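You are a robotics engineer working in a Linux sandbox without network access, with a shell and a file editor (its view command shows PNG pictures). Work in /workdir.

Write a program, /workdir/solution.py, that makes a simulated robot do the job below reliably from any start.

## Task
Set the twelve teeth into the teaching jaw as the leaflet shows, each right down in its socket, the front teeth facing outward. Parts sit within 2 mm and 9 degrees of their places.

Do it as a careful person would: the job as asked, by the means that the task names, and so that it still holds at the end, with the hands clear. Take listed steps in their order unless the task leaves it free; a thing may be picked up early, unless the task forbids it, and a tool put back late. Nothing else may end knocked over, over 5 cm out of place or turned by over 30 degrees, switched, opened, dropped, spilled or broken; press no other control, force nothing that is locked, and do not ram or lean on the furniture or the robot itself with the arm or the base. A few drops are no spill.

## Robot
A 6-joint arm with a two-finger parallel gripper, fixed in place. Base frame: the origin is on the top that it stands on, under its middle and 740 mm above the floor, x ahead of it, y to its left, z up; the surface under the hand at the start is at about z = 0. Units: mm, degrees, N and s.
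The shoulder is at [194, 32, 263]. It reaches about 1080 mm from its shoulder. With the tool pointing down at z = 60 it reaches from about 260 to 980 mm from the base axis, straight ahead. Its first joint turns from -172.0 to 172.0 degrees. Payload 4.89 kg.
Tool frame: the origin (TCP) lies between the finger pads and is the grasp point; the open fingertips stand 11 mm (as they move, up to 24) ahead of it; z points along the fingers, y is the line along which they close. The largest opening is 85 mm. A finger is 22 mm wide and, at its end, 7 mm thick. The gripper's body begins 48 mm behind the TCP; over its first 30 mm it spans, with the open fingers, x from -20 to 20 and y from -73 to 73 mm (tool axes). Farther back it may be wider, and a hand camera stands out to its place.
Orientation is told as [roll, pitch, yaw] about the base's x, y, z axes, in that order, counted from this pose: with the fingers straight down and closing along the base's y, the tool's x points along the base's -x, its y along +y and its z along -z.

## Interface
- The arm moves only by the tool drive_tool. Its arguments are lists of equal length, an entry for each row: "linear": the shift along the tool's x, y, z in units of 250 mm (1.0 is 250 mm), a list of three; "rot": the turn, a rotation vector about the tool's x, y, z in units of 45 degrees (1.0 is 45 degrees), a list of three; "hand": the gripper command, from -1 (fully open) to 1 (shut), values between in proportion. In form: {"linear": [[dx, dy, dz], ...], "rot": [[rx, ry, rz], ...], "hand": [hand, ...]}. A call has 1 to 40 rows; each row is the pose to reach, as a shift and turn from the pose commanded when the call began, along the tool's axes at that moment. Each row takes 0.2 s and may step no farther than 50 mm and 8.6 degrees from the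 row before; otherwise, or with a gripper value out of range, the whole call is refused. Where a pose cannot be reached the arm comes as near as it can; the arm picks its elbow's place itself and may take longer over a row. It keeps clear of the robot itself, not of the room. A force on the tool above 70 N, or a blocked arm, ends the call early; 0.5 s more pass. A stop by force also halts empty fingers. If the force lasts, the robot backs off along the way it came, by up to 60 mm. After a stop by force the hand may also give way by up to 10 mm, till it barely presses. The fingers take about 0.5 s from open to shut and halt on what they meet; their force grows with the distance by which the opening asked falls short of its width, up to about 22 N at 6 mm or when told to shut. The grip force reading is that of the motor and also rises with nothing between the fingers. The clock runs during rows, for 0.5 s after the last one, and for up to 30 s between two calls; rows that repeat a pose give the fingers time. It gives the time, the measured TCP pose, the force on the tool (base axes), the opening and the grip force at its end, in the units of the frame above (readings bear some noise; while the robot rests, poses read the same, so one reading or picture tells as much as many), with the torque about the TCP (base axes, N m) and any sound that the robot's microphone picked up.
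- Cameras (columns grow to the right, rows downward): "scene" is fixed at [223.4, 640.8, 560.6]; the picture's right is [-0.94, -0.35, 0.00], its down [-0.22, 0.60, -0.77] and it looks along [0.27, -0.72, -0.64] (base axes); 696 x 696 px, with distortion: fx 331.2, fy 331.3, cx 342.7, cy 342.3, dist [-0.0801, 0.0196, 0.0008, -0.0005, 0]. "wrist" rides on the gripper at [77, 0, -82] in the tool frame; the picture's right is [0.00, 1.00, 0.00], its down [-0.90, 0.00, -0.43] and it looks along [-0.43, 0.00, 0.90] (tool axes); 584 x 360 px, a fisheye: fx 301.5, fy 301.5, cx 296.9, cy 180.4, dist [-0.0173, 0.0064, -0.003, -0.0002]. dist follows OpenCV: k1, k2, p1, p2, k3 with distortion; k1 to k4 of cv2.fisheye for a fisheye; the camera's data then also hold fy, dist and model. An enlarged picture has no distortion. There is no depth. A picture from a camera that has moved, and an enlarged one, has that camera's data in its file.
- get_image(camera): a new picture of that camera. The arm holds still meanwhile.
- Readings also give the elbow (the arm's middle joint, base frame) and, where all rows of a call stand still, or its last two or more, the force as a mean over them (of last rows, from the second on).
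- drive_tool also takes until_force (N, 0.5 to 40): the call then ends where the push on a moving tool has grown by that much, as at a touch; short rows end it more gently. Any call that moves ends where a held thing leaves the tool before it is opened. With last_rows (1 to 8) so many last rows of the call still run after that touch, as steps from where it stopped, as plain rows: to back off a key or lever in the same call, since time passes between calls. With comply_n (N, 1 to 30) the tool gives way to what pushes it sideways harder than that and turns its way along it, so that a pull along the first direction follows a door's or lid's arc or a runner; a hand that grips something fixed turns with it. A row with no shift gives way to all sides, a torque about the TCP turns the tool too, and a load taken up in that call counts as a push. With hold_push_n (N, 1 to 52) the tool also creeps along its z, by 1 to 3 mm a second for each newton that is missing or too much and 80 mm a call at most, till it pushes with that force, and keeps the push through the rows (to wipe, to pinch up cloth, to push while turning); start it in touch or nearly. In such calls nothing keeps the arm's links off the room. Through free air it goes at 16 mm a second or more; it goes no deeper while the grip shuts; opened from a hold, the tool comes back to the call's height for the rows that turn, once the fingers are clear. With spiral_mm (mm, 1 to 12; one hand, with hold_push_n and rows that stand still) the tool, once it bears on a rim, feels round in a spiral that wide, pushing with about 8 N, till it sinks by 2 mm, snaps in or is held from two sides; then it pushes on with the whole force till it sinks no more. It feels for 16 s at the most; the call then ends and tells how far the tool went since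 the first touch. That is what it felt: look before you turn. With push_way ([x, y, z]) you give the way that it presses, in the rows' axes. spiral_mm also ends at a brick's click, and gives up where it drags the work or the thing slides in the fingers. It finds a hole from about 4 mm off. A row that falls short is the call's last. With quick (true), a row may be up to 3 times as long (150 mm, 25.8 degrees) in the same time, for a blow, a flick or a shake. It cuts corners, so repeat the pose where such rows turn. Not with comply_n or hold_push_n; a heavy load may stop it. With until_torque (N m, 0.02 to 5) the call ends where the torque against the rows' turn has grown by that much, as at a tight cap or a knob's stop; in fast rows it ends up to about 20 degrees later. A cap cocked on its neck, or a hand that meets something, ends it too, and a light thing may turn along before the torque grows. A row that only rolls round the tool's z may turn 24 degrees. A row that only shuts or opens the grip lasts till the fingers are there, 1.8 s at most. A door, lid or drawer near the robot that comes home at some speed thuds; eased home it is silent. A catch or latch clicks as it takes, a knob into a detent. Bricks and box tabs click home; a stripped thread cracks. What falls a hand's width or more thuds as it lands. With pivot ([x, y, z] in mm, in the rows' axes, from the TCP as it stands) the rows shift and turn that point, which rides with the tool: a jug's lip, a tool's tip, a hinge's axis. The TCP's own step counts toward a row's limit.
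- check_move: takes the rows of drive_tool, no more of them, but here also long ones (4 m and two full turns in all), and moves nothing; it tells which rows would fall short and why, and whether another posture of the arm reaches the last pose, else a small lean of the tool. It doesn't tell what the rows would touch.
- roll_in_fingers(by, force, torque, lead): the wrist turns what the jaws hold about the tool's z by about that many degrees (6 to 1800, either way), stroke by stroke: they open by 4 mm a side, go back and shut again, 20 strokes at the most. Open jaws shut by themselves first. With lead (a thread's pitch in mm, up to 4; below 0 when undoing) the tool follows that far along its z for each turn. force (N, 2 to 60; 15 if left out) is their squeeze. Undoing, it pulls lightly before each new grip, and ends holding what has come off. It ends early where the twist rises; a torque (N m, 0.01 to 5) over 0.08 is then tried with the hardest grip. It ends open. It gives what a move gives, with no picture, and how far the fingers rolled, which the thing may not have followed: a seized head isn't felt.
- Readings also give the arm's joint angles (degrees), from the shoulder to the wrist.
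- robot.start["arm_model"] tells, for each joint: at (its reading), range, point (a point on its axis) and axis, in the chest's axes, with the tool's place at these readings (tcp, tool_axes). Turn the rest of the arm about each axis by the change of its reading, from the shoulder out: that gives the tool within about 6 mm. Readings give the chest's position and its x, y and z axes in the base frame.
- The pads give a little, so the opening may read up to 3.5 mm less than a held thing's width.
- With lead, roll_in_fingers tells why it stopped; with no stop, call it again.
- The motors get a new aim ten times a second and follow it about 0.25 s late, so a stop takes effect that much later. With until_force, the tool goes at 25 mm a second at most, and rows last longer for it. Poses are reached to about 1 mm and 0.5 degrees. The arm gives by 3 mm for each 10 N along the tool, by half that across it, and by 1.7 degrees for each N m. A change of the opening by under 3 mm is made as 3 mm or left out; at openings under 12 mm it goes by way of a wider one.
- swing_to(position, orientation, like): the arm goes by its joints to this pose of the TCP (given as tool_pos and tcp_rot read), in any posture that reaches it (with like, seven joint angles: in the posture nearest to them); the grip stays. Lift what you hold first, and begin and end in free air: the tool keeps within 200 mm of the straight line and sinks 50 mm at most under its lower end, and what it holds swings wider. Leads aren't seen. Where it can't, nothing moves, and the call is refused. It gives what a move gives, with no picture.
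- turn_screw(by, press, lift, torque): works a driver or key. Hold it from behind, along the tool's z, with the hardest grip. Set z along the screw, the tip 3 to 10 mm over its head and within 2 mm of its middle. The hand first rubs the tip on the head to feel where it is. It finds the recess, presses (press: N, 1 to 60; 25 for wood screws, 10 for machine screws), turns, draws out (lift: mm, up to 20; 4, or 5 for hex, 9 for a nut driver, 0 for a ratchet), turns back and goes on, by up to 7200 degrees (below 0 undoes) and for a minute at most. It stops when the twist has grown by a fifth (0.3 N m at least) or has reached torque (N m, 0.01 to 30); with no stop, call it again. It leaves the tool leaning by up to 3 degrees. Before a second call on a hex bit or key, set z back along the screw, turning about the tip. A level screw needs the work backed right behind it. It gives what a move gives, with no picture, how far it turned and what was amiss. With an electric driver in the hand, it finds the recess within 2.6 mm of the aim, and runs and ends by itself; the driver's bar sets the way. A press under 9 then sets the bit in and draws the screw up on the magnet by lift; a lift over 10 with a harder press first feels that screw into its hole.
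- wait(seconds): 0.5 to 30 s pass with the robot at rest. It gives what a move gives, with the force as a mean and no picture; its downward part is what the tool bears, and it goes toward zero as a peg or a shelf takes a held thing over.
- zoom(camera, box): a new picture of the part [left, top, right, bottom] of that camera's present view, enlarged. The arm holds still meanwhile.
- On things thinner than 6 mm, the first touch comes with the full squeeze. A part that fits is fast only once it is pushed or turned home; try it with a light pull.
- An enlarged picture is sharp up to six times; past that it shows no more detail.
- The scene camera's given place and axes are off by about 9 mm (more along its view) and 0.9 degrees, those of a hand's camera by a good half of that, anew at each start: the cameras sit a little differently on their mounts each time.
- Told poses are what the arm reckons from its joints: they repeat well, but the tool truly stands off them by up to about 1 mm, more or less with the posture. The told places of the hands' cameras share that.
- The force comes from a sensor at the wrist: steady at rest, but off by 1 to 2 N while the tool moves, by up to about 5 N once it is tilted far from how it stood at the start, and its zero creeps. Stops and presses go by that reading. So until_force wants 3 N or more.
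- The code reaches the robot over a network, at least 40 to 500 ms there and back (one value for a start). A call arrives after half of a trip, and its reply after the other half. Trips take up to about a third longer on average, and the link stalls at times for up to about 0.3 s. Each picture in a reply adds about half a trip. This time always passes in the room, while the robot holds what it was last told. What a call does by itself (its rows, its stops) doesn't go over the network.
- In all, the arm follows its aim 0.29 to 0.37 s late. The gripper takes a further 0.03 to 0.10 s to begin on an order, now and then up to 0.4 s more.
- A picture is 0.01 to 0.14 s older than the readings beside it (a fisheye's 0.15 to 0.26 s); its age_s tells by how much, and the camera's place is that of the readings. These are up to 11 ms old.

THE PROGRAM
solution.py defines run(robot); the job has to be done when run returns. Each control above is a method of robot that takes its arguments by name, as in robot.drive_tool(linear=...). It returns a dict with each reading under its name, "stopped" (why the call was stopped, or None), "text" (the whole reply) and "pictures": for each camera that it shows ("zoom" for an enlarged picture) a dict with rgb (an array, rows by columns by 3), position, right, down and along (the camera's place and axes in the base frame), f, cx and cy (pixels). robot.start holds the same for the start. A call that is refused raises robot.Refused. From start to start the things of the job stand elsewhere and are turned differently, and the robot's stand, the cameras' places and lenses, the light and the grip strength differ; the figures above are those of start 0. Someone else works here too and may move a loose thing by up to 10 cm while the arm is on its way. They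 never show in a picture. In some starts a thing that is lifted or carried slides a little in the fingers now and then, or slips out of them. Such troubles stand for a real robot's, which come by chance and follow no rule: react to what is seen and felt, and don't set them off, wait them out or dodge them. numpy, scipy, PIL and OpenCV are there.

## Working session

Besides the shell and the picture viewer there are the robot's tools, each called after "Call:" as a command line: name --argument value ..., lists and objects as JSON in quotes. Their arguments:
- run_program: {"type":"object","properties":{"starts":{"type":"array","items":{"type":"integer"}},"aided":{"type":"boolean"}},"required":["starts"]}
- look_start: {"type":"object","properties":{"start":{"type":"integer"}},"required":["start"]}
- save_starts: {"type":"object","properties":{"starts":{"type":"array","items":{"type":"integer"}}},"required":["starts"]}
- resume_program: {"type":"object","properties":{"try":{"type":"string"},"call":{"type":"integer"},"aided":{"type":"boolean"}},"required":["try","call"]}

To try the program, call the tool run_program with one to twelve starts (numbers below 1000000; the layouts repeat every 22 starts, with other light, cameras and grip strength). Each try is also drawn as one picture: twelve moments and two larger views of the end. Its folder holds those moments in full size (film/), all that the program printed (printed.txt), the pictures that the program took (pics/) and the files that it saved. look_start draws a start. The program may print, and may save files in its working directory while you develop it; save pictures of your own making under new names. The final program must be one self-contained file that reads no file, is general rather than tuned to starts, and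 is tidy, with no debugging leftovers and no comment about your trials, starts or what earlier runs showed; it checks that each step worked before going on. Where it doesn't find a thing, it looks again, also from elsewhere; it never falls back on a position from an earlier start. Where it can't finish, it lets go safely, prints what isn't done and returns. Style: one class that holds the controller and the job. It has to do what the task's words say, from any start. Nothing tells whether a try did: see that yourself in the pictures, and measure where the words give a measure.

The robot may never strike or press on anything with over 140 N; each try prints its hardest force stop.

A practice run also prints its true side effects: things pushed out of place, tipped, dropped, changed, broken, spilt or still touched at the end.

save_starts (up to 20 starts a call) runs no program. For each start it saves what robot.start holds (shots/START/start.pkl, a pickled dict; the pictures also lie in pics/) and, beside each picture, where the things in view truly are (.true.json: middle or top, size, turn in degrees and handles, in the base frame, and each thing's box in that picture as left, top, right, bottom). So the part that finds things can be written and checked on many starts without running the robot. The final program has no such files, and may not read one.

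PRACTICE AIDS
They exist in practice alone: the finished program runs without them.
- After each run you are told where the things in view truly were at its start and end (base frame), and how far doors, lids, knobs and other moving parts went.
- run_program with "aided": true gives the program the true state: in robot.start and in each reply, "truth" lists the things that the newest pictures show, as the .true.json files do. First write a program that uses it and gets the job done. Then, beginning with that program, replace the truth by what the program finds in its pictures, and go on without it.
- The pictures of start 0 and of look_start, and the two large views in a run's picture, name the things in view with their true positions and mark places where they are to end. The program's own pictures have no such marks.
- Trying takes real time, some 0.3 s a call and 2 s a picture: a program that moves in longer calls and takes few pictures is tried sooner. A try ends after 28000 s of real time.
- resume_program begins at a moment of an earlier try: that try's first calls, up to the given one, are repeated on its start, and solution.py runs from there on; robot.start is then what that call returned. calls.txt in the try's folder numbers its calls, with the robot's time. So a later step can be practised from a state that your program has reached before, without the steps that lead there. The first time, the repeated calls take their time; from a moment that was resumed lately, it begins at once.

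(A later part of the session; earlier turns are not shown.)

```bash
cd /workdir && cat src/a_geometry.py
```

```text
"""Sets twelve model teeth into a teaching jaw, in the order of its leaflet.

The hand camera is calibrated on the jaw's sockets. Each tooth's kind and pose come from fitting
its outline in several pictures. A tooth goes straight into its socket where one grip suits both
places; otherwise it is first stood in a hole of the tooth board, or laid down in the open.

Poses are 4 x 4 matrices, lengths are in mm and angles in degrees.
"""
import itertools
import math
from functools import lru_cache, partial
from types import SimpleNamespace as Record

import cv2
import numpy as np
from scipy.optimize import least_squares
from scipy.spatial import ConvexHull
from scipy.spatial.transform import Rotation

UP = np.array([0.0, 0.0, 1.0])
LOOKING_DOWN = np.array([[0.0, 1, 0, 0], [1, 0, 0, 0], [0, 0, -1, 0], [0, 0, 0, 1]])

# A tooth's frame: the origin is at the root's tip, z runs to the crown and -y is its outer face.
# root: half widths at the outer and inner face, half depth. keyed: it fits one way round only.
# lying: its tilt when it lies on a level top.
# crown: (z, half width, y of the outer face, y of the inner face) for each level.
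TEETH = {
    'molar': Record(
        root=(11.7, 11.7, 11.2), keyed=False, lying=81,
        crown=[(20, 12.25, -11.6, 11.6), (23.4, 14.3, -14, 14), (27.4, 15.6, -15, 15),
               (32.3, 16.15, -15.2, 15.2), (36.4, 15.95, -14.7, 14.7), (38.4, 15.1, -13.8, 13.8),
               (42.7, 11.6, -10.9, 10.9)]),
    'premolar': Record(
        root=(5.93, 5.93, 8.13), keyed=False, lying=81,
        crown=[(20, 6.55, -8.7, 8.7), (23.5, 8, -10.65, 10.65), (27.6, 9.25, -11.35, 11.35),
               (33.7, 10.2, -11.6, 11.6), (37.7, 10.05, -11, 11), (39.7, 9.35, -10, 10),
               (43, 5, -8.45, 8.45), (44.3, 1.9, -8, 8)]),
    'canine': Record(
        root=(6.23, 3.97, 8.29), keyed=True, lying=82,
        crown=[(20.2, 7.05, -8.7, 8.75), (23.4, 8.35, -9.9, 10.2), (27.6, 9.15, -10.45, 10.7),
               (34.4, 9.9, -9.9, 10.15), (41.5, 9.75, -8.1, 6.35), (46.1, 7.3, -6.3, 3.35),
               (51.9, 2.65, -3.5, 0), (52.5, 1.55, -2.8, -0.65)]),
    'incisor': Record(
        root=(5.05, 2.85, 6.8), keyed=True, lying=84.5,
        crown=[(20.4, 5.45, -7.35, 7.3), (23.1, 6.35, -8.1, 8.3), (26.8, 7, -8.5, 8.6),
               (32.3, 7.75, -7.95, 8.15), (37.8, 8.2, -6.9, 4.55), (43, 8.3, -5.45, 1.15),
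               (46.8, 8.2, -4.05, -1.25)]),
}
ROOT_TAPER = [(0, 0.49), (5, 0.81), (10.2, 1), (20.1, 1)]
TOOTH_MIDDLE = (0, 0, 25)

# The jaw's frame lies in the top of the gum, with the front teeth towards -y. Its right half:
# kind, x, y, turn, width of the mouth at the outer and inner side, its length, half width of gum.
ARCH = [('molar', 67.44, 27.86, 73.9, 26.9, 26.9, 25.9, 18),
        ('premolar', 58.56, -0.09, 70.6, 15.3, 15.3, 19.9, 16),
        ('premolar', 50.06, -21.83, 66.3, 15.3, 15.3, 19.9, 15.5),
        ('canine', 39.56, -42.34, 58.5, 17.2, 11.4, 19.9, 14.5),
        ('incisor', 9.71, -68.44, 12.9, 13.8, 8.9, 16.9, 13),
        ('incisor', 26.56, -58.97, 43.1, 13.8, 8.9, 16.9, 13)]
BUILT_IN_MOLAR = (76.0, 60.3, 76.0)
JAW_BASE = [(0, -96), (60, -69), (108, 55), (95, 91)]
GUM_HEIGHT, SOCKET_DEPTH = 50, 20

# The board's frame lies in the table top, with the leaflet towards +y.
BOARD, HOLDER, HOLDER_X = (330, 110, 12), (88, 62, 28), 225
HOLE_SIZES = {'molar': (25.3, 24.3), 'premolar': (13.8, 18.3),
              'canine': (15.6, 18.3), 'incisor': (12.3, 15.3)}
HOLE_PLACES = {'molar': [(-167, -35), (283, 35)],
               'premolar': [(-225, -35), (167, -35), (167, 35), (225, 35)],
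               'canine': [(225, -35), (283, -35)],
               'incisor': [(-283, -35), (-283, 35), (-225, 35), (-167, 35)]}
TABLE, WALL_Y, WALL_X = (630, 375), 425, 758

# The leaflet's frame lies in the middle of its lower front edge.
LEAFLET_WIDTH, LEAFLET_SECTION = 420, [(0, 0), (131, 270), (195, 0)]

SHOULDER = np.array([60.0, 0.0, 263.0])
UPPER_ARM, FOREARM, WRIST_SIDE, WRIST_LINK, HAND_LENGTH = 425, 392, 134, 100, 242
JOINT_RANGE = np.array([(-167, 167), (-60, 105), (12, 161), (-60, 265), (14, 166), (-172, 172)])
PLINTH = ((-125, 153), (-225, 135), (68, 101))
MAST, MAST_RADIUS = (-90, -160), 36
FULL_OPENING = 85.2
TRAVEL_HEIGHT = 90
LEAST_ROOM, TIGHT_ROOM, AMPLE_ROOM, SOCKET_PLAY = 0.1, 1.0, 3.0, 1.8
STAGE_COST = 12
TOLERANCE, WELL_SEATED, IN_SOCKET = (1.9, 8.5), (1.25, 5.5), (6, 18)
STEEPEST = 64
SLACK = 3
EDGE_BIAS = 0.1
ROOT, CROWN, NECK, PLAIN = range(4)
SCATTER = np.random.default_rng(0).normal(size=(150, 6)) * np.linspace(10, 45, 150)[:, None]


def frame(shift=(0, 0, 0), turn=(0, 0, 0)):
    """The pose with this origin and rotation vector."""
    pose = np.eye(4)
    pose[:3, :3] = cv2.Rodrigues(np.radians(np.array(turn, float)))[0]
    pose[:3, 3] = shift
    return pose


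def flat(x, y, z=0.0, yaw=0.0):
    return frame((x, y, z), (0, 0, yaw))


def from_axes(y, z, origin):
    pose = np.eye(4)
    pose[:3] = np.column_stack([np.cross(y, z), y, z, origin])
    return pose


def shifted(pose, by):
    pose = pose.copy()
    pose[:3, 3] += by
    return pose


def inverse(pose):
    return np.linalg.inv(pose)


def place(pose, points):
    return np.asarray(points, float) @ pose[:3, :3].T + pose[:3, 3]


def turn_of(pose):
    return Rotation.from_matrix(pose[:3, :3]).as_rotvec(degrees=True)


def yaw_of(pose):
    return math.degrees(math.atan2(pose[1, 0], pose[0, 0]))


def length(vector):
    return np.linalg.norm(vector, axis=-1)


def unit(vector):
    return np.asarray(vector, float) / (length(vector)[..., None] + 1e-12)


def angle(a, b):
    return math.degrees(math.acos(np.clip(unit(a) @ unit(b), -1, 1)))


def gap(a, b, point=(0, 0, 0)):
    """How far two poses are apart at a point of their frame, and by what angle."""
    cosine = ((a[:3, :3] * b[:3, :3]).sum() - 1) / 2
    return length(place(a, point) - place(b, point)), math.degrees(math.acos(np.clip(cosine, -1, 1)))


def within(a, b, limits):
    """Whether two poses of a tooth differ by less than a distance and an angle."""
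    return all(np.less(gap(a, b, TOOTH_MIDDLE), limits))


def between(a, b, step):
    """The poses on the straight way from a to b, without a."""
    distance, turn = gap(a, b)
    count = max(1, math.ceil(max(distance / step, turn / 7.5)))
    swing = turn_of(inverse(a) @ b)
    return [shifted(a @ frame(turn=swing * part), (b[:3, 3] - a[:3, 3]) * part)
            for part in np.arange(1, count + 1) / count]


def ramp(value, low, high):
    return np.clip((value - low) / (high - low), 0, 1)


DIRECTIONS = np.unique(np.round(unit(np.array(
    [d for d in itertools.product(range(-2, 3), repeat=3) if any(d)])), 6), axis=0)


def solid(corners, pale=False):
    """A convex body: its faces tell what it hides, its many bounds how far off a point is."""
    corners = np.array(corners, float)
    faces = DIRECTIONS
    if len(corners) < 20:
        faces = np.unique(np.round(ConvexHull(corners).equations[:, :3], 6), axis=0)
    faces, bounds = (np.column_stack([normals, -(corners @ normals.T).max(0)])
                     for normals in (faces, np.unique(np.vstack([faces, DIRECTIONS]), axis=0)))
    centre = (corners.min(0) + corners.max(0)) / 2
    return Record(corners=corners, faces=faces, bounds=bounds, centre=centre,
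                  radius=length(corners - centre).max(), pale=pale)


def block(x, y, z, pale=False):
    return solid(list(itertools.product(x, y, z)), pale)


def moved(solids, pose, give=0.0):
    """The solids at a pose; `give` is how far they may be pushed aside."""
    back = inverse(pose)
    return [Record(corners=place(pose, s.corners), faces=s.faces @ back, bounds=s.bounds @ back + (0, 0, 0, give),
                   centre=place(pose, s.centre), radius=s.radius, pale=s.pale) for s in solids]


def clearance(balls, solids, enough=25.0):
    """The least distance from balls (x, y, z, radius) to the solids, up to `enough`."""
    least = enough
    low, high = balls[:, :3].min(0), balls[:, :3].max(0)
    widest = balls[:, 3].max()
    for body in solids:
        if length(body.centre - np.clip(body.centre, low, high)) > body.radius + widest + least:
            continue
        near = balls[length(balls[:, :3] - body.centre) - balls[:, 3] < body.radius + least]
        for planes in (body.faces[:8], body.bounds):
            distance = (near[:, :3] @ planes[:, :3].T + planes[:, 3]).max(1) - near[:, 3]
            near = near[distance < least]
        least = distance.min(initial=least)
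    return least


def hidden(eye, points, solids):
    """Which points have a solid between them and the eye."""
    rays = points - eye
    reach = length(rays)
    result = np.zeros(len(points), bool)
    for body in solids:
        offset = body.centre - eye
        near = offset @ offset - (rays @ offset / reach) ** 2 < body.radius ** 2
        if near.any():
            rate = rays[near] @ body.faces[:, :3].T
            rate[rate == 0] = 1e-9
            cross = -(body.faces[:, :3] @ eye + body.faces[:, 3]) / rate
            enter = np.where(rate < 0, cross, 0).max(1).clip(0)
            leave = np.where(rate > 0, cross, 1).min(1)
            result[near] |= enter < np.minimum(leave, 1 - 1.0 / reach[near])
    return result


def balls_at(points, radius=0.0):
    points = np.reshape(points, (-1, 3))
    return np.column_stack([points, np.full(len(points), radius)])


def rod(start, end, radius):
    count = math.ceil(length(np.subtract(end, start)) / (0.8 * radius)) + 1
    return balls_at(np.linspace(start, end, count), radius)


def carried(pose, balls):
    return np.column_stack([place(pose, balls[:, :3]), balls[:, 3]])


def lowest(balls):
    return (balls[:, 2] - balls[:, 3]).min()


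def rim(corners, z, spacing=2.0):
    """Points along the sides of a level polygon, each with its side's direction."""
    rows = []
    for start, end in zip(corners, np.roll(corners, -1, axis=0)):
        side = length(end - start)
        for part in np.linspace(1.5 / side, 1 - 1.5 / side, max(3, int(side / spacing))):
            rows.append([*(start + (end - start) * part), z, *unit(end - start), 0])
    return np.array(rows)


def either_way(kind, pose):
    """The poses in which a tooth of this kind fits a socket."""
    return [pose] if TEETH[kind].keyed else [pose, pose @ flat(0, 0, 0, 180)]


def along(corners, step):
    """The poses on the straight ways through these corners, without the first."""
    return [pose for a, b in zip(corners, corners[1:]) for pose in between(a, b, step)]


def rectangle(half_x, half_y, x=0.0, y=0.0):
    return np.array([(-1, -1), (1, -1), (1, 1), (-1, 1)]) * (half_x, half_y) + (x, y)


@lru_cache(None)
def tooth_shape(kind):
    """A tooth as two convex point sets, root and crown."""
    outer, inner, depth = TEETH[kind].root
    root = np.array([(side * width * scale, y * scale, z) for z, scale in ROOT_TAPER
                     for width, y in ((outer, -depth), (inner, depth)) for side in (-1, 1)])
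    around = np.linspace(0, 2 * np.pi, 32, endpoint=False)
    u, v = (np.sign(t) * abs(t) ** 0.69 for t in (np.cos(around), np.sin(around)))
    crown = np.vstack([np.column_stack([width * u, (back + front + (back - front) * v) / 2, z + 0 * u])
                       for z, width, front, back in TEETH[kind].crown])
    return Record(parts=(root, crown), points=np.vstack([root, crown]),
                  solids=[solid(root, True), solid(crown, True)],
                  balls=balls_at(np.vstack([root, crown[::2]])))


@lru_cache(None)
def jaw_shape():
    sockets, gum = [], []
    for (rank, (kind, x, y, yaw, outer, inner, size, width)), side in itertools.product(enumerate(ARCH), (1, -1)):
        top = flat(side * x, y, 0, side * yaw)
        mouth = place(top, np.array([(-outer, -size, 0), (outer, -size, 0),
                                     (inner, size, 0), (-inner, size, 0)]) / 2)[:, :2]
        sockets.append(Record(kind=kind, rank=rank, pose=shifted(top, -SOCKET_DEPTH * UP), mouth=mouth,
                              rim=rim(mouth, 0)))
        gum += moved([block((-outer / 2 - 5, outer / 2 + 5), (-width, width), (-SOCKET_DEPTH, 0))], top)
    x, y, yaw = BUILT_IN_MOLAR
    molars = []
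    for side in (1, -1):
        top = flat(side * x, y, 0, side * yaw)
        gum += moved([block((-23, 23), (-19, 19), (-SOCKET_DEPTH, 0))], top)
        molars.append(shifted(top, -SOCKET_DEPTH * UP))
    base = solid([(side * x, y, z) for x, y in JAW_BASE for side in (1, -1)
                  for z in (BOARD[2] - GUM_HEIGHT, -SOCKET_DEPTH)], True)
    crowns = [moved(tooth_shape('molar').solids[1:], pose)[0] for pose in molars]
    return Record(sockets=sockets, gum=gum, molars=molars, solids=gum + crowns + [base])


@lru_cache(None)
def board_shape():
    holes = [Record(kind=kind, pose=flat(x, y, BOARD[2]),
                    rim=rim(rectangle(*np.divide(HOLE_SIZES[kind], 2), x, y), HOLDER[2]))
             for kind, places in HOLE_PLACES.items() for x, y in places]
    holders = [block((x - HOLDER[0], x + HOLDER[0]), (-HOLDER[1], HOLDER[1]), (BOARD[2], HOLDER[2]))
               for x in (-HOLDER_X, HOLDER_X)]
    plate = block((-BOARD[0], BOARD[0]), (-BOARD[1], BOARD[1]), (0, BOARD[2]))
    table = block((-900, 900), (-600, 600), (-100, 0))
    walls = [block((-1500, 1500), (WALL_Y, 900), (-100, 1500)),
             block((-1200, -WALL_X), (-1500, 900), (-100, 1500))]
    return Record(holes=holes, rims=np.vstack([hole.rim for hole in holes]),
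                  solids=holders + [plate, table], walls=walls)


def stand_shape():
    """The mast, the arm's pedestal and the plinth."""
    posts = [solid([place(flat(*centre, z, yaw), (radius, 0, 0)) for yaw in range(0, 360, 45) for z in (100, top)])
             for centre, radius, top in ((MAST, MAST_RADIUS, 1200), (SHOULDER[:2], 72, 250))]
    return posts + [block(*PLINTH)]


def leaflet_shape():
    return solid([(side * LEAFLET_WIDTH / 2, y, z) for y, z in LEAFLET_SECTION for side in (1, -1)], True)


def leaflet_rim():
    """The lower edge of the leaflet's face and the lower third of its sides."""
    corners = [(side * LEAFLET_WIDTH / 2, *np.multiply(LEAFLET_SECTION[1], part))
               for side, part in ((1, 0.33), (1, 0), (-1, 0), (-1, 0.33))]
    return np.array([[*point, *unit(np.subtract(end, start))] for start, end in zip(corners, corners[1:])
                     for point in rod(start, end, 5)[1:-1, :3]])


def fingertip(opening):
    """How far the fingertips stand ahead of the TCP."""
    return np.interp(opening, (0, 21, 34, 43, 64, 85), (24.2, 24, 23.2, 22.1, 17.6, 10.9))


@lru_cache(None)
def hand_shape(opening):
    """The hand in the tool's frame: balls for clearance, solids for what it hides."""
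    tip, half = fingertip(opening), opening / 2
    pad = itertools.product(np.linspace(-11, 11, 9), (half, half + 3.3, half + 6.6),
                            tip - np.array([0, 2.5, 5, 8, 11, 15, 20, 26, 32, 38]))
    back = itertools.product((-7.5, -2.5, 2.5, 7.5), (half + 10, half + 13.5),
                             tip - np.array([6.5, 10, 14, 19, 25, 31, 37]))
    joint, heel = (half + 7.5, tip - 45), (half + 28, tip - 53)
    knuckle = (58 + 0.11 * opening, -66 - 0.28 * opening)
    links = [rod((x, *start), (x, *end), 8) for x, (start, end) in
             [(side * 12, (joint, (13, -79))) for side in (-1, 1)] +
             [(side * 6, pair) for side in (-1, 1) for pair in ((joint, heel), (heel, knuckle))]]
    finger = np.vstack([balls_at(list(pad)), balls_at(list(back)), *links,
                        rod((0, *knuckle), (0, 30, -88), 14), rod((0, 0, -68), (0, 22, -72), 21),
                        rod((-43, 8, -102), (-43, 8, -125), 18), balls_at((84, 6, -103), 24)])
    body = [rod((0, 0, -118), (0, 0, -150), 42), rod((30, 0, -135), (70, 0, -120), 15)]
    solids = [block((-width, width), (side * near, side * far), z) for side in (-1, 1)
              for width, near, far, z in ((11.3, half - 0.3, half + 7, (tip - 38, tip + 0.3)),
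                                          (8, half + 6, half + 14, (tip - 45, tip - 6)),
                                          (20, half, half + 38, (-60, tip - 37)))]
    return Record(balls=np.vstack([finger, finger * (1, -1, 1, 1), *body]), solids=solids)


@lru_cache(None)
def hand_outline():
    """Few balls that stand for the open hand."""
    balls = hand_shape(85).balls
    return np.vstack([balls[balls[:, 3] > 10], rod((0, -45, 0), (0, 45, 0), 20)])


def joints_for(tool):
    """The six joint angles for a tool pose with the elbow up, or None if it is out of reach."""
    x, z = tool[:3, 0], tool[:3, 2]
    wx, wy, wz = tool[:3, 3] - HAND_LENGTH * z - SHOULDER
    if math.hypot(wx, wy) < WRIST_SIDE + 25:
        return None
    base = math.atan2(wy, wx) - math.asin(WRIST_SIDE / math.hypot(wx, wy))
    c, s = math.cos(base), math.sin(base)
    lean = math.atan2(-z[0] * c - z[1] * s, -z[2])
    out = wx * c + wy * s - WRIST_LINK * math.cos(lean)
    up = wz + WRIST_LINK * math.sin(lean)
    cosine = (out ** 2 + up ** 2 - UPPER_ARM ** 2 - FOREARM ** 2) / (2 * UPPER_ARM * FOREARM)
    if abs(cosine) > 1:
        return None
    elbow = math.acos(cosine)
    shoulder = math.atan2(out, up) - math.atan2(FOREARM * math.sin(elbow), UPPER_ARM + FOREARM * cosine)
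    link = np.array([c * math.cos(lean), s * math.cos(lean), -math.sin(lean)])
    return np.degrees([base, shoulder, elbow, shoulder + elbow - lean,
                       math.acos(max(-1, min(1, z[1] * c - z[0] * s))),
                       math.atan2(link @ tool[:3, 1], -link @ x)])


def joint_slack(joints):
    """How far joint angles are from the ends of their ranges."""
    if joints is None:
        return -math.inf
    return min((joints - JOINT_RANGE[:, 0]).min(), (JOINT_RANGE[:, 1] - joints).min())


def arm_at(joints):
    """The tool pose at these joint angles, and the arm's joints and axes on the way there."""
    base, shoulder, elbow, wrist, swing, roll = np.radians(joints)
    out = np.array([math.cos(base), math.sin(base), 0])
    side = np.array([-out[1], out[0], 0])
    lean = shoulder + elbow - wrist
    link = out * math.cos(lean) - UP * math.sin(lean)
    z = side * math.cos(swing) - (out * math.sin(lean) + UP * math.cos(lean)) * math.sin(swing)
    at_elbow = SHOULDER + UPPER_ARM * (out * math.sin(shoulder) + UP * math.cos(shoulder))
    at_wrist = at_elbow + FOREARM * (out * math.sin(shoulder + elbow) + UP * math.cos(shoulder + elbow))
    at_hand = at_wrist + WRIST_SIDE * side + WRIST_LINK * link
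    y = link * math.sin(roll) - np.cross(z, link) * math.cos(roll)
    return Record(tool=from_axes(y, z, at_hand + HAND_LENGTH * z), elbow=at_elbow, wrist=at_wrist,
                  hand=at_hand, side=side, link=link, z=z)


def arm_balls(joints):
    """The arm as balls: its upper arm, its forearm, and its wrist."""
    arm = arm_at(joints)
    side = arm.side
    upper_arm = [rod(SHOULDER, SHOULDER + 145 * side, 64), rod(SHOULDER + 138 * side, arm.elbow + 138 * side, 52),
                 balls_at(SHOULDER + 150 * side, 80), balls_at(arm.elbow + 170 * side, 86)]
    forearm = [rod(arm.elbow, arm.elbow + 145 * side, 62), rod(arm.elbow, arm.wrist, 46)]
    wrist = [rod(arm.wrist - 10 * side, arm.wrist + WRIST_SIDE * side, 46),
             rod(arm.hand - (WRIST_LINK + 15) * arm.link, arm.hand, 46),
             rod(arm.hand - 15 * arm.z, arm.hand + 100 * arm.z, 45)]
    return np.vstack(upper_arm), np.vstack(forearm), np.vstack(wrist)


def joint_steps(first, last):
    return list(np.linspace(first, last, int(abs(last - first).max() / 5) + 2)[1:])


def swing(start, end, straight=False):
    """The poses on the way between two poses with the joints turning evenly, or None.

    On a straight way the tool turns likewise, but its origin keeps to the line.
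    """
    first, last = joints_for(start), joints_for(end)
    if first is None or last is None:
        return None
    corners = np.array([arm_at(joints).tool for joints in joint_steps(first, last)])
    if straight:
        corners[:, :3, 3] = np.linspace(start[:3, 3], end[:3, 3], len(corners) + 1)[1:]
    return along([start, *corners], 42)


def detour(start, end, free):
    """A winding way through free poses, grown from both ends towards scattered postures, or None."""
    first, last = joints_for(start), joints_for(end)
    if first is None or last is None:
        return None
    trees = [[first]], [[last]]
    for aim in (first + last) / 2 + SCATTER:
        for tree in trees:
            path = min(tree, key=lambda path: length(path[-1] - aim))
            tree.append(path + list(itertools.takewhile(
                lambda joints: joint_slack(joints) > 0 and free(arm_at(joints).tool), joint_steps(path[-1], aim))))
        there, back = (tree[-1] for tree in trees)
        if np.allclose(there[-1], back[-1]):
            return along([arm_at(joints).tool for joints in there + back[-2::-1]], 42)
    return None


def ball_gap(these, those):
    return (length(these[:, None, :3] - those[:, :3]) - these[:, None, 3] - those[:, 3]).min()


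def pinches(kind):
    """Lines along which the fingers can close on a tooth: direction, points touched, and a cost."""
    shape = tooth_shape(kind)
    lines = [(flat(0, 0, 0, roll)[:3, 1], shape.points, {0: 0, 90: 14}.get(roll, 18)) for roll in range(0, 180, 15)]
    lines += [(unit((x, y, 6)), shape.points, 25) for x, y in ((0, 0), (1, 0), (-1, 0), (0, 1), (0, -1))]
    lines += [(axis, shape.parts[0], 15) for axis in np.eye(3)[int(TEETH[kind].keyed):2]]
    for axis, points, cost in lines:
        ends = np.array([np.average(points, 0, np.exp(side * points @ axis / 0.15)) for side in (1, -1)])
        skew = angle(ends[0] - ends[1], axis)
        if skew < 22:
            yield Record(axis=axis, ends=ends, width=np.ptp(points @ axis), cost=cost + skew * (cost > 0),
                         by_root=points is shape.parts[0])


@lru_cache(None)
def grips(kind):
    """Ways to hold a tooth: the tool's poses in the tooth's frame, widths, fingertip corners and costs."""
    rows = []
    for pinch, slant in itertools.product(pinches(kind), range(-170, 181, 10)):
        straight = -UP if abs(pinch.axis[2]) < 0.5 else unit(np.cross(pinch.axis, (0, 1, 0)))
        inward = place(frame(turn=pinch.axis * slant), straight)
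        tip = fingertip(pinch.width)
        pads = np.array(list(itertools.product((-11, 11), (-pinch.width / 2 - 6.6, pinch.width / 2 + 6.6),
                                               (tip, tip - 38))))
        for side in (1, -1):
            middle = from_axes(side * pinch.axis, inward, pinch.ends.mean(0))
            spread = abs(place(inverse(middle), pinch.ends[0]))
            root_hidden = middle[2, 0] > 0.25
            for bite, offset in itertools.product((12, 9.5, 7, 4.5, 3), (0, -2, 2, -5, 5, -7, 7)):
                pose = shifted(middle, middle[:3, :3] @ (offset, 0, bite + spread[2] - tip))
                corners, edge = place(pose, pads), 11 - abs(offset) - spread[0]
                if edge > 3 and not (pinch.by_root and corners[:, 2].max() > SOCKET_DEPTH - 0.4):
                    rows.append((pose, pinch.width, corners[::2], pinch.cost + 0.1 * min(abs(slant), 90) +
                                 10 * root_hidden + 50 / bite + 50 / edge))
    return Record(**dict(zip(('poses', 'widths', 'tips', 'costs'), map(np.array, zip(*rows)))))


def tilt_of(tools):
    """How far tools lean from pointing straight down."""
    return np.degrees(np.arccos(np.clip(-tools[..., 2, 2], -1, 1)))


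def resemble(tools, other):
    """Which of the tool poses are much like the other."""
    return (length(tools[:, :3, 3] - other[:3, 3]) < 8) & (abs(tools - other)[:, :3, :3].max((1, 2)) < 0.25)


def resting_poses(kind):
    """A tooth standing, lying on its sides and lying on its faces, each with the least cost of going on."""
    lying = frame(turn=(0, TEETH[kind].lying, 0))
    turns = [(np.eye(4), 10)] + [(lying @ flat(0, 0, 0, roll), 45 + roll % 180 / 5) for roll in (0, 90, 180, 270)]
    points = tooth_shape(kind).points
    return [(shifted(turn, -np.append(place(turn, TOOTH_MIDDLE)[:2], place(turn, points)[:, 2].min() - 1)), cost)
            for turn, cost in turns]
```

```bash
cd /workdir && cat src/b_vision.py
```

```text
def read_pose(reply):
    pose = frame(reply['tool_pos'])
    pose[:3, :3] = Rotation.from_euler('xyz', reply['tcp_rot'], degrees=True).as_matrix() * (-1, 1, -1)
    return pose


def camera_pose(picture):
    pose = frame(picture['position'])
    axes = np.column_stack([picture['right'], picture['down'], picture['along']])
    pose[:3, :3] = Rotation.from_matrix(axes).as_matrix()
    return pose


def project(view, points, camera=None):
    """The pixels at which a view shows points, and the pixels per mm there."""
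    camera = view.camera if camera is None else camera
    local = (points - camera[:3, 3]) @ camera[:3, :3]
    scale = view.f / np.maximum(local[..., 2], 1)
    return local[..., :2] * scale[..., None] + view.centre, scale


def sight(view, pixel):
    return unit(view.camera[:3, :3] @ np.append((pixel - view.centre) / view.f, 1))


def on_level(view, pixel, z):
    ray = sight(view, pixel)
    return view.camera[:3, 3] + ray * (z - view.camera[2, 3]) / min(ray[2], -0.05)


def sample(image, pixels):
    pixels = np.asarray(pixels, np.float32)
    return cv2.remap(image, pixels[..., 0], pixels[..., 1], cv2.INTER_LINEAR)


def in_picture(view, pixels, border=4):
    return ((pixels > border) & (pixels < np.array(view.colour.shape[1::-1]) - border)).all(-1)


def covered(view, solids, grow=0):
    """The mask of the pixels that show these solids."""
    mask = np.zeros(view.colour.shape[:2], np.uint8)
    for body in solids:
        pixels = project(view, body.corners)[0].clip(-2e4, 2e4)
        cv2.fillConvexPoly(mask, cv2.convexHull(np.int32(np.round(pixels))), 1)
    return cv2.dilate(mask, np.ones((2 * int(grow) + 1,) * 2, np.uint8)) > 0


def tooth_outline(kind, view, pose, spacing):
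    """Points on a tooth's outline (its own frame), their normals in the picture, and their roles."""
    hulls = []
    for part in tooth_shape(kind).parts:
        pixels, scale = project(view, place(pose, part))
        order = cv2.convexHull(np.float32(pixels), returnPoints=False)[:, 0]
        order = np.append(order, order[0])
        sides = np.diff(pixels[order], axis=0)
        hulls.append((part[order], pixels[order], unit(sides)[:, ::-1] * (1, -1), length(sides)))
    from_above = place(inverse(pose), view.camera[:3, 3])[2] > 2 * SOCKET_DEPTH
    points, normals, roles = [], [], []
    for index, (corners, pixels, outward, sides) in enumerate(hulls):
        ends = np.append(0, np.cumsum(sides))
        marks = np.arange(0, ends[-1], spacing * scale[0])
        side = np.searchsorted(ends, marks, 'right') - 1
        part = ((marks - ends[side]) / sides[side])[:, None]
        at = pixels[side] * (1 - part) + pixels[side + 1] * part
        _, other, other_outward, _ = hulls[1 - index]
        free = (at @ other_outward.T - (other[:-1] * other_outward).sum(1)).max(1) > 0.3 * scale[0]
        shown = free | (index == CROWN and from_above)
        points.append((corners[side] * (1 - part) + corners[side + 1] * part)[shown])
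        normals.append(outward[side][shown])
        roles.append(np.where(free, index, NECK)[shown])
    return np.vstack(points), np.vstack(normals), np.concatenate(roles)


def rim_outline(rims, view, pose):
    """The same for points on straight edges."""
    start, end = (project(view, place(pose, rims[:, :3] + step * rims[:, 3:]))[0] for step in (0, 1))
    return rims[:, :3], unit(end - start)[:, ::-1] * (1, -1), np.full(len(rims), PLAIN)


def find_edges(view, layer, pixels, normals, roles, scale, span):
    """How far along each normal the best edge lies (mm), and how well its colours suit its role (0 if none).

    In the colour layer any edge counts; in a likelihood map only a fall along the normal.
    """
    pitch = span / 12
    steps = np.arange(-13, 14) * pitch

    def profile(image, shift=0.0):
        return sample(image, pixels[:, None] + (normals * scale[:, None])[:, None] * (steps + shift)[:, None])

    values = profile(getattr(view, layer))
    change = values[:, :-2] - values[:, 2:]
    if layer == 'colour':
        strength, least = length(change), 0.012 * np.clip(2 * pitch * scale, 0.5, 3)
    else:
        strength, least = change, 0.12
    inside, outside = (profile(view.root, shift)[:, 1:-1] for shift in (-1.1, 0.9))
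    suits = np.choose(roles[:, None], [inside, (1 - inside) * (1 - outside), 1 - inside, 1]).clip(0.1, 1)
    best = (strength * suits * np.exp(-0.7 * (steps[1:-1] / span) ** 2)).argmax(1)
    rows = np.arange(len(best))
    for _ in range(3):
        best = best.clip(1, 23)
        before, peak, after = around = [strength[rows, best + k] for k in (-1, 0, 1)]
        climb = np.argmax(around, axis=0) - 1
        best = best + climb
    fine = np.clip((after - before) / (2 * np.maximum(2 * peak - before - after, 1e-9)), -0.5, 0.5)
    return (best - 12 + fine) * pitch, suits[rows, best] * ((climb == 0) & (peak > least))


def align(outline, pose, views, solids, spans, leeway, pivot=(0, 0, 0), layer='colour', prior=None,
          play=0.01):
    """Moves a model till its outline lies on the edges of the views.

    leeway is how far it may be off the prior pose (3 shifts and 3 turns, in its own frame); play is
    how far each view may be off the others. The score is the share of the outline that fits.
    """
    prior = pose if prior is None else prior
    centre = frame(pivot)
    stiffness = 1 / np.array([*leeway, *[play] * 2 * len(views), EDGE_BIAS]) ** 2
    drift = np.zeros((len(views), 2))
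    fit = Record(pose=pose, score=0.0, scores=np.zeros(len(views)), count=0)
    for span in spans:
        slopes, offsets, owners, trust = [], [], [], []
        seen = np.zeros(len(views))
        for index, view in enumerate(views):
            points, normals, roles = outline(view, fit.pose)
            world = place(fit.pose, points)
            pixels, scale = project(view, world)
            pixels = pixels + drift[index] * scale[:, None]
            keep = in_picture(view, pixels) & ~hidden(view.camera[:3, 3], world, solids + view.hand)
            seen[index] = keep.sum()
            if not keep.any():
                continue
            points, normals, pixels, scale = points[keep], normals[keep], pixels[keep], scale[keep]
            offset, suits = find_edges(view, layer, pixels, normals, roles[keep], scale, span)
            found = suits > 0
            depth = -((pixels - view.centre) / view.f * normals).sum(1)
            push = np.column_stack([normals, depth]) @ view.camera[:3, :3].T @ fit.pose[:3, :3]
            slope = np.zeros((len(points), len(stiffness)))
            slope[:, :3], slope[:, 3:6] = push, np.radians(np.cross(points - pivot, push))
            slope[:, 6 + 2 * index:8 + 2 * index], slope[:, -1] = normals, 1
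            slopes.append(slope[found])
            offsets.append(offset[found])
            owners.append(np.full(found.sum(), index))
            trust.append(suits[found])
        fit.count = seen.sum()
        if sum(map(len, offsets)) < 8:
            fit.score, fit.scores = 0.0, 0 * seen
            break
        slopes, offsets, trust = np.vstack(slopes), np.concatenate(offsets), np.concatenate(trust)
        away = inverse(prior @ centre) @ fit.pose @ centre
        away = np.concatenate([away[:3, 3], turn_of(away), drift.ravel(), [0]])
        step = np.zeros(len(stiffness))
        for width in (span / 2, span / 3, span / 4, span / 6):
            weight = (0.3 + 0.7 * trust) / (1 + ((offsets - slopes @ step) / width) ** 2) / (0.25 * span + 0.1) ** 2
            step = np.linalg.solve(slopes.T * weight @ slopes + np.diag(stiffness),
                                   slopes.T @ (weight * offsets) - stiffness * away)
        fit.pose = fit.pose @ centre @ frame(step[:3], step[3:6]) @ inverse(centre)
        drift += step[6:-1].reshape(-1, 2)
        good = trust * np.exp(-0.5 * ((offsets - slopes @ step) / (span / 4)) ** 2)
        fit.scores = np.bincount(np.concatenate(owners), good, len(views)) / np.maximum(seen, 1)
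        fit.score = good.sum() / fit.count
    return fit


def match_plan(views, layer, around, reach, pitch, patches, yaws):
    """Finds a flat pattern on the plane of the pose `around`, within `reach` of its origin.

    layer makes a map of a view; patches are (polygon, weight), drawn in their order.
    Gives the pose and a score up to 1.
    """
    half = math.ceil(max(length(polygon).max() for polygon, _ in patches) / pitch)
    x, y = np.meshgrid(*(np.arange(-count, count + 1) * pitch
                         for count in half + np.broadcast_to(reach, 2) // pitch))
    plan = seen = 0
    for view in views:
        pixels = project(view, place(around, np.dstack([x, y, 0 * x])))[0]
        clear = np.float32(~covered(view, view.hand, 3))
        plan, seen = plan + sample(np.float32(layer(view)) * clear, pixels), seen + sample(clear, pixels)
    plan = plan / np.maximum(seen, 1)
    best = (around, -1.0)
    for yaw in yaws:
        pattern = np.zeros((2 * half + 1,) * 2, np.float32)
        for polygon, weight in patches:
            corners = polygon @ flat(0, 0, 0, yaw)[:2, :2].T / pitch + half
            cv2.fillPoly(pattern, [np.int32(np.round(corners * 16))], weight, shift=4)
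        scores = cv2.matchTemplate(plan, pattern, cv2.TM_CCORR) / pattern.clip(0).sum()
        _, score, _, (column, row) = cv2.minMaxLoc(scores)
        if score > best[1]:
            best = (around @ flat(x[0, column + half], y[row + half, 0], 0, yaw), score)
    return best


def bluish(view):
    colour = cv2.GaussianBlur(view.colour, (0, 0), 1) + 0.02
    cast = np.median((colour / colour.mean(2, keepdims=True)).reshape(-1, 3), axis=0)
    red, green, blue = np.moveaxis(colour / cast, 2, 0)
    hue = ramp(np.log((green + blue) / (2 * red)), 0.22, 0.36)
    return hue * ramp(green / np.median(green[hue >= min(0.9, hue.max())]), 0.55, 0.8)


def pink(view):
    excess = view.colour[..., 0] - 1.2 * view.colour[..., 1]
    return ramp(excess / max(np.percentile(excess, 99.7), 0.03), 0.1, 0.75)


def pale(view):
    return ramp(view.colour[..., 0] / np.percentile(view.colour[..., 0], 97), 0.5, 0.7)


def match_board(views, around, reach, pitch, yaws):
    patches = [(rectangle(BOARD[0] + 35, BOARD[1] + 35), -1), (rectangle(*BOARD[:2]), 1),
               (rectangle(70, 60), 0)]
    patches += [(rectangle(*HOLDER[:2], x), -0.4) for x in (-HOLDER_X, HOLDER_X)]
    pose, score = match_plan(views, bluish, shifted(around, BOARD[2] * UP), reach, pitch, patches, yaws)
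    return shifted(pose, -BOARD[2] * UP), score


def match_jaw(views, around, reach, pitch, yaws):
    shape = jaw_shape()
    patches = [(np.array(JAW_BASE + [(-x, y) for x, y in JAW_BASE[::-1]]) * 1.1, -0.4)]
    patches += [(cv2.convexHull(np.float32(body.corners[:, :2]))[:, 0], 1) for body in shape.gum]
    patches += [(socket.mouth, -0.5) for socket in shape.sockets]
    patches += [(rectangle(14, 14, *pose[:2, 3]), -0.5) for pose in shape.molars]
    return match_plan(views, pink, around, reach, pitch, patches, yaws)


def match_leaflet(views, board):
    """The board's two ends look the same: gives it the right way round, the leaflet's pose and a score."""
    half = LEAFLET_WIDTH / 2
    patches = [(rectangle(half + 30, 18, 0, -4), -1), (rectangle(half, 7, 0, 7), 1)]
    return max(((way, *match_plan(views, pale, way @ flat(0, 210), (240, 90), 2, patches, range(-15, 16)))
                for way in (board, board @ flat(0, 0, 0, 180))), key=lambda match: match[2])


def rows_for(start, poses):
    """The rows that lead from the start pose through these poses."""
    steps = [inverse(start) @ pose for pose in poses]
    return dict(linear=[(step[:3, 3] / 250).tolist() for step in steps],
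                rot=[(turn_of(step) / 45).tolist() for step in steps])


def add_layers(view, white):
    """Adds maps of how likely each pixel is to show a tooth, and to show a root."""
    red, green, blue = np.moveaxis(cv2.GaussianBlur(view.colour, (0, 0), 1) / white + 0.01, 2, 0)
    not_gum = 1 - ramp(np.log(red / green), 0.25, 0.4)
    yellow = np.log(green / blue)
    view.root = np.float32(ramp(yellow + 0.08 * red, 0.14, 0.23) * ramp(red, 0.12, 0.2) * not_gum)
    view.tooth = np.float32(np.maximum(ramp(red * (1 + 5 * yellow), 0.24, 0.5) * not_gum, view.root))


def thickness(view, layer, known, point):
    """For each pixel, how deep (mm) it lies in a patch of the layer that is no known solid."""
    scale = project(view, point)[1]
    mask = (getattr(view, layer) > 0.5) & ~covered(view, known + view.hand, 2 * scale)
    mask = cv2.morphologyEx(np.uint8(mask), cv2.MORPH_CLOSE, np.ones((3, 3), np.uint8))
    return cv2.distanceTransform(np.pad(mask, 1), cv2.DIST_L2, 5)[1:-1, 1:-1] / np.float32(scale)


def thickest(views, layer, known, around, reach, levels):
    """The point near `around` that lies deepest in the layer's patches in all views, and how deep."""
    ticks = np.arange(-reach, reach + 1, 2.0)
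    grid = np.stack(np.meshgrid(around[0] + ticks, around[1] + ticks, levels), -1).reshape(len(ticks), -1, 3)
    depth = np.mean([np.sqrt(sample(thickness(view, layer, known, around), project(view, grid)[0]))
                     for view in views], axis=0) ** 2
    best = np.unravel_index((depth * (1 - 0.008 * length(grid - around))).argmax(), depth.shape)
    return grid[best], depth[best]


def fit_tooth(kind, pose, views, solids, spans, leeway=(8, 8, 8, 25, 25, 40), play=0.15, **options):
    """Aligns a tooth with the views."""
    spacing = 1.2 if min(spans) < 1.5 else 3.0
    fit = align(lambda view, at: tooth_outline(kind, view, at, spacing), pose, views, solids, spans,
                leeway, TOOTH_MIDDLE, play=play, **options)
    fit.kind = kind
    return fit


def alike(a, b):
    """Whether two fits mean the same tooth the same way round."""
    return a.kind == b.kind and min(gap(a.pose, pose)[1] for pose in either_way(b.kind, b.pose)) < 30


def identify(views, solids, guesses, layer='tooth'):
    """The best fit of any kind of tooth from guesses of (crown's middle, axis), with its lead."""
    fits = []
    for (crown, axis), kind in itertools.product(guesses, TEETH):
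        start = from_axes(unit(np.cross(axis, (0.6, 0.48, 0.64))), axis, crown - 32 * axis)
        fits += [fit_tooth(kind, start @ flat(0, 0, 0, roll), views, solids, (7, 4, 2.5), layer=layer)
                 for roll in range(0, 360 if TEETH[kind].keyed else 180, 45)]
    rivals = []
    for fit in sorted(fits, key=lambda fit: -fit.score):
        if len(rivals) < 8 and sum(alike(fit, other) for other in rivals) < 2:
            rivals.append(fit)
    fits = [fit_tooth(fit.kind, fit.pose, views, solids, (3, 2, 1.4, 1)) for fit in rivals]
    best = max(fits, key=lambda fit: fit.score)
    fits += [fit_tooth(best.kind, best.pose @ flat(0, 0, 0, roll), views, solids, (3, 2, 1.4, 1))
             for roll in (0, 90, 180, 270)]
    best = max(fits, key=lambda fit: fit.score)
    best.lead = best.score - max((fit.score for fit in fits if not alike(fit, best)), default=0)
    return best


def solve_mount(views, poses, error, jaw):
    """The camera's mounting error and the jaw's pose that agree best with the jaw's pose in each view."""
    points = np.array([socket.rim[0, :3] for socket in jaw_shape().sockets])
    targets = [project(view, place(pose, points)) for view, pose in zip(views, poses)]

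    def unpack(x):
        return error @ frame(x[:3], x[3:6]), jaw @ flat(*x[6:])

    def misses(x):
        mount, pose = unpack(x)
        return np.concatenate([(project(view, place(pose, points), view.told @ mount)[0] - pixels).ravel()
                               / scale.mean() for view, (pixels, scale) in zip(views, targets)])

    result = least_squares(misses, np.zeros(10), loss='soft_l1', f_scale=0.3)
    return (*unpack(result.x), math.sqrt(np.mean(result.fun ** 2)))
```

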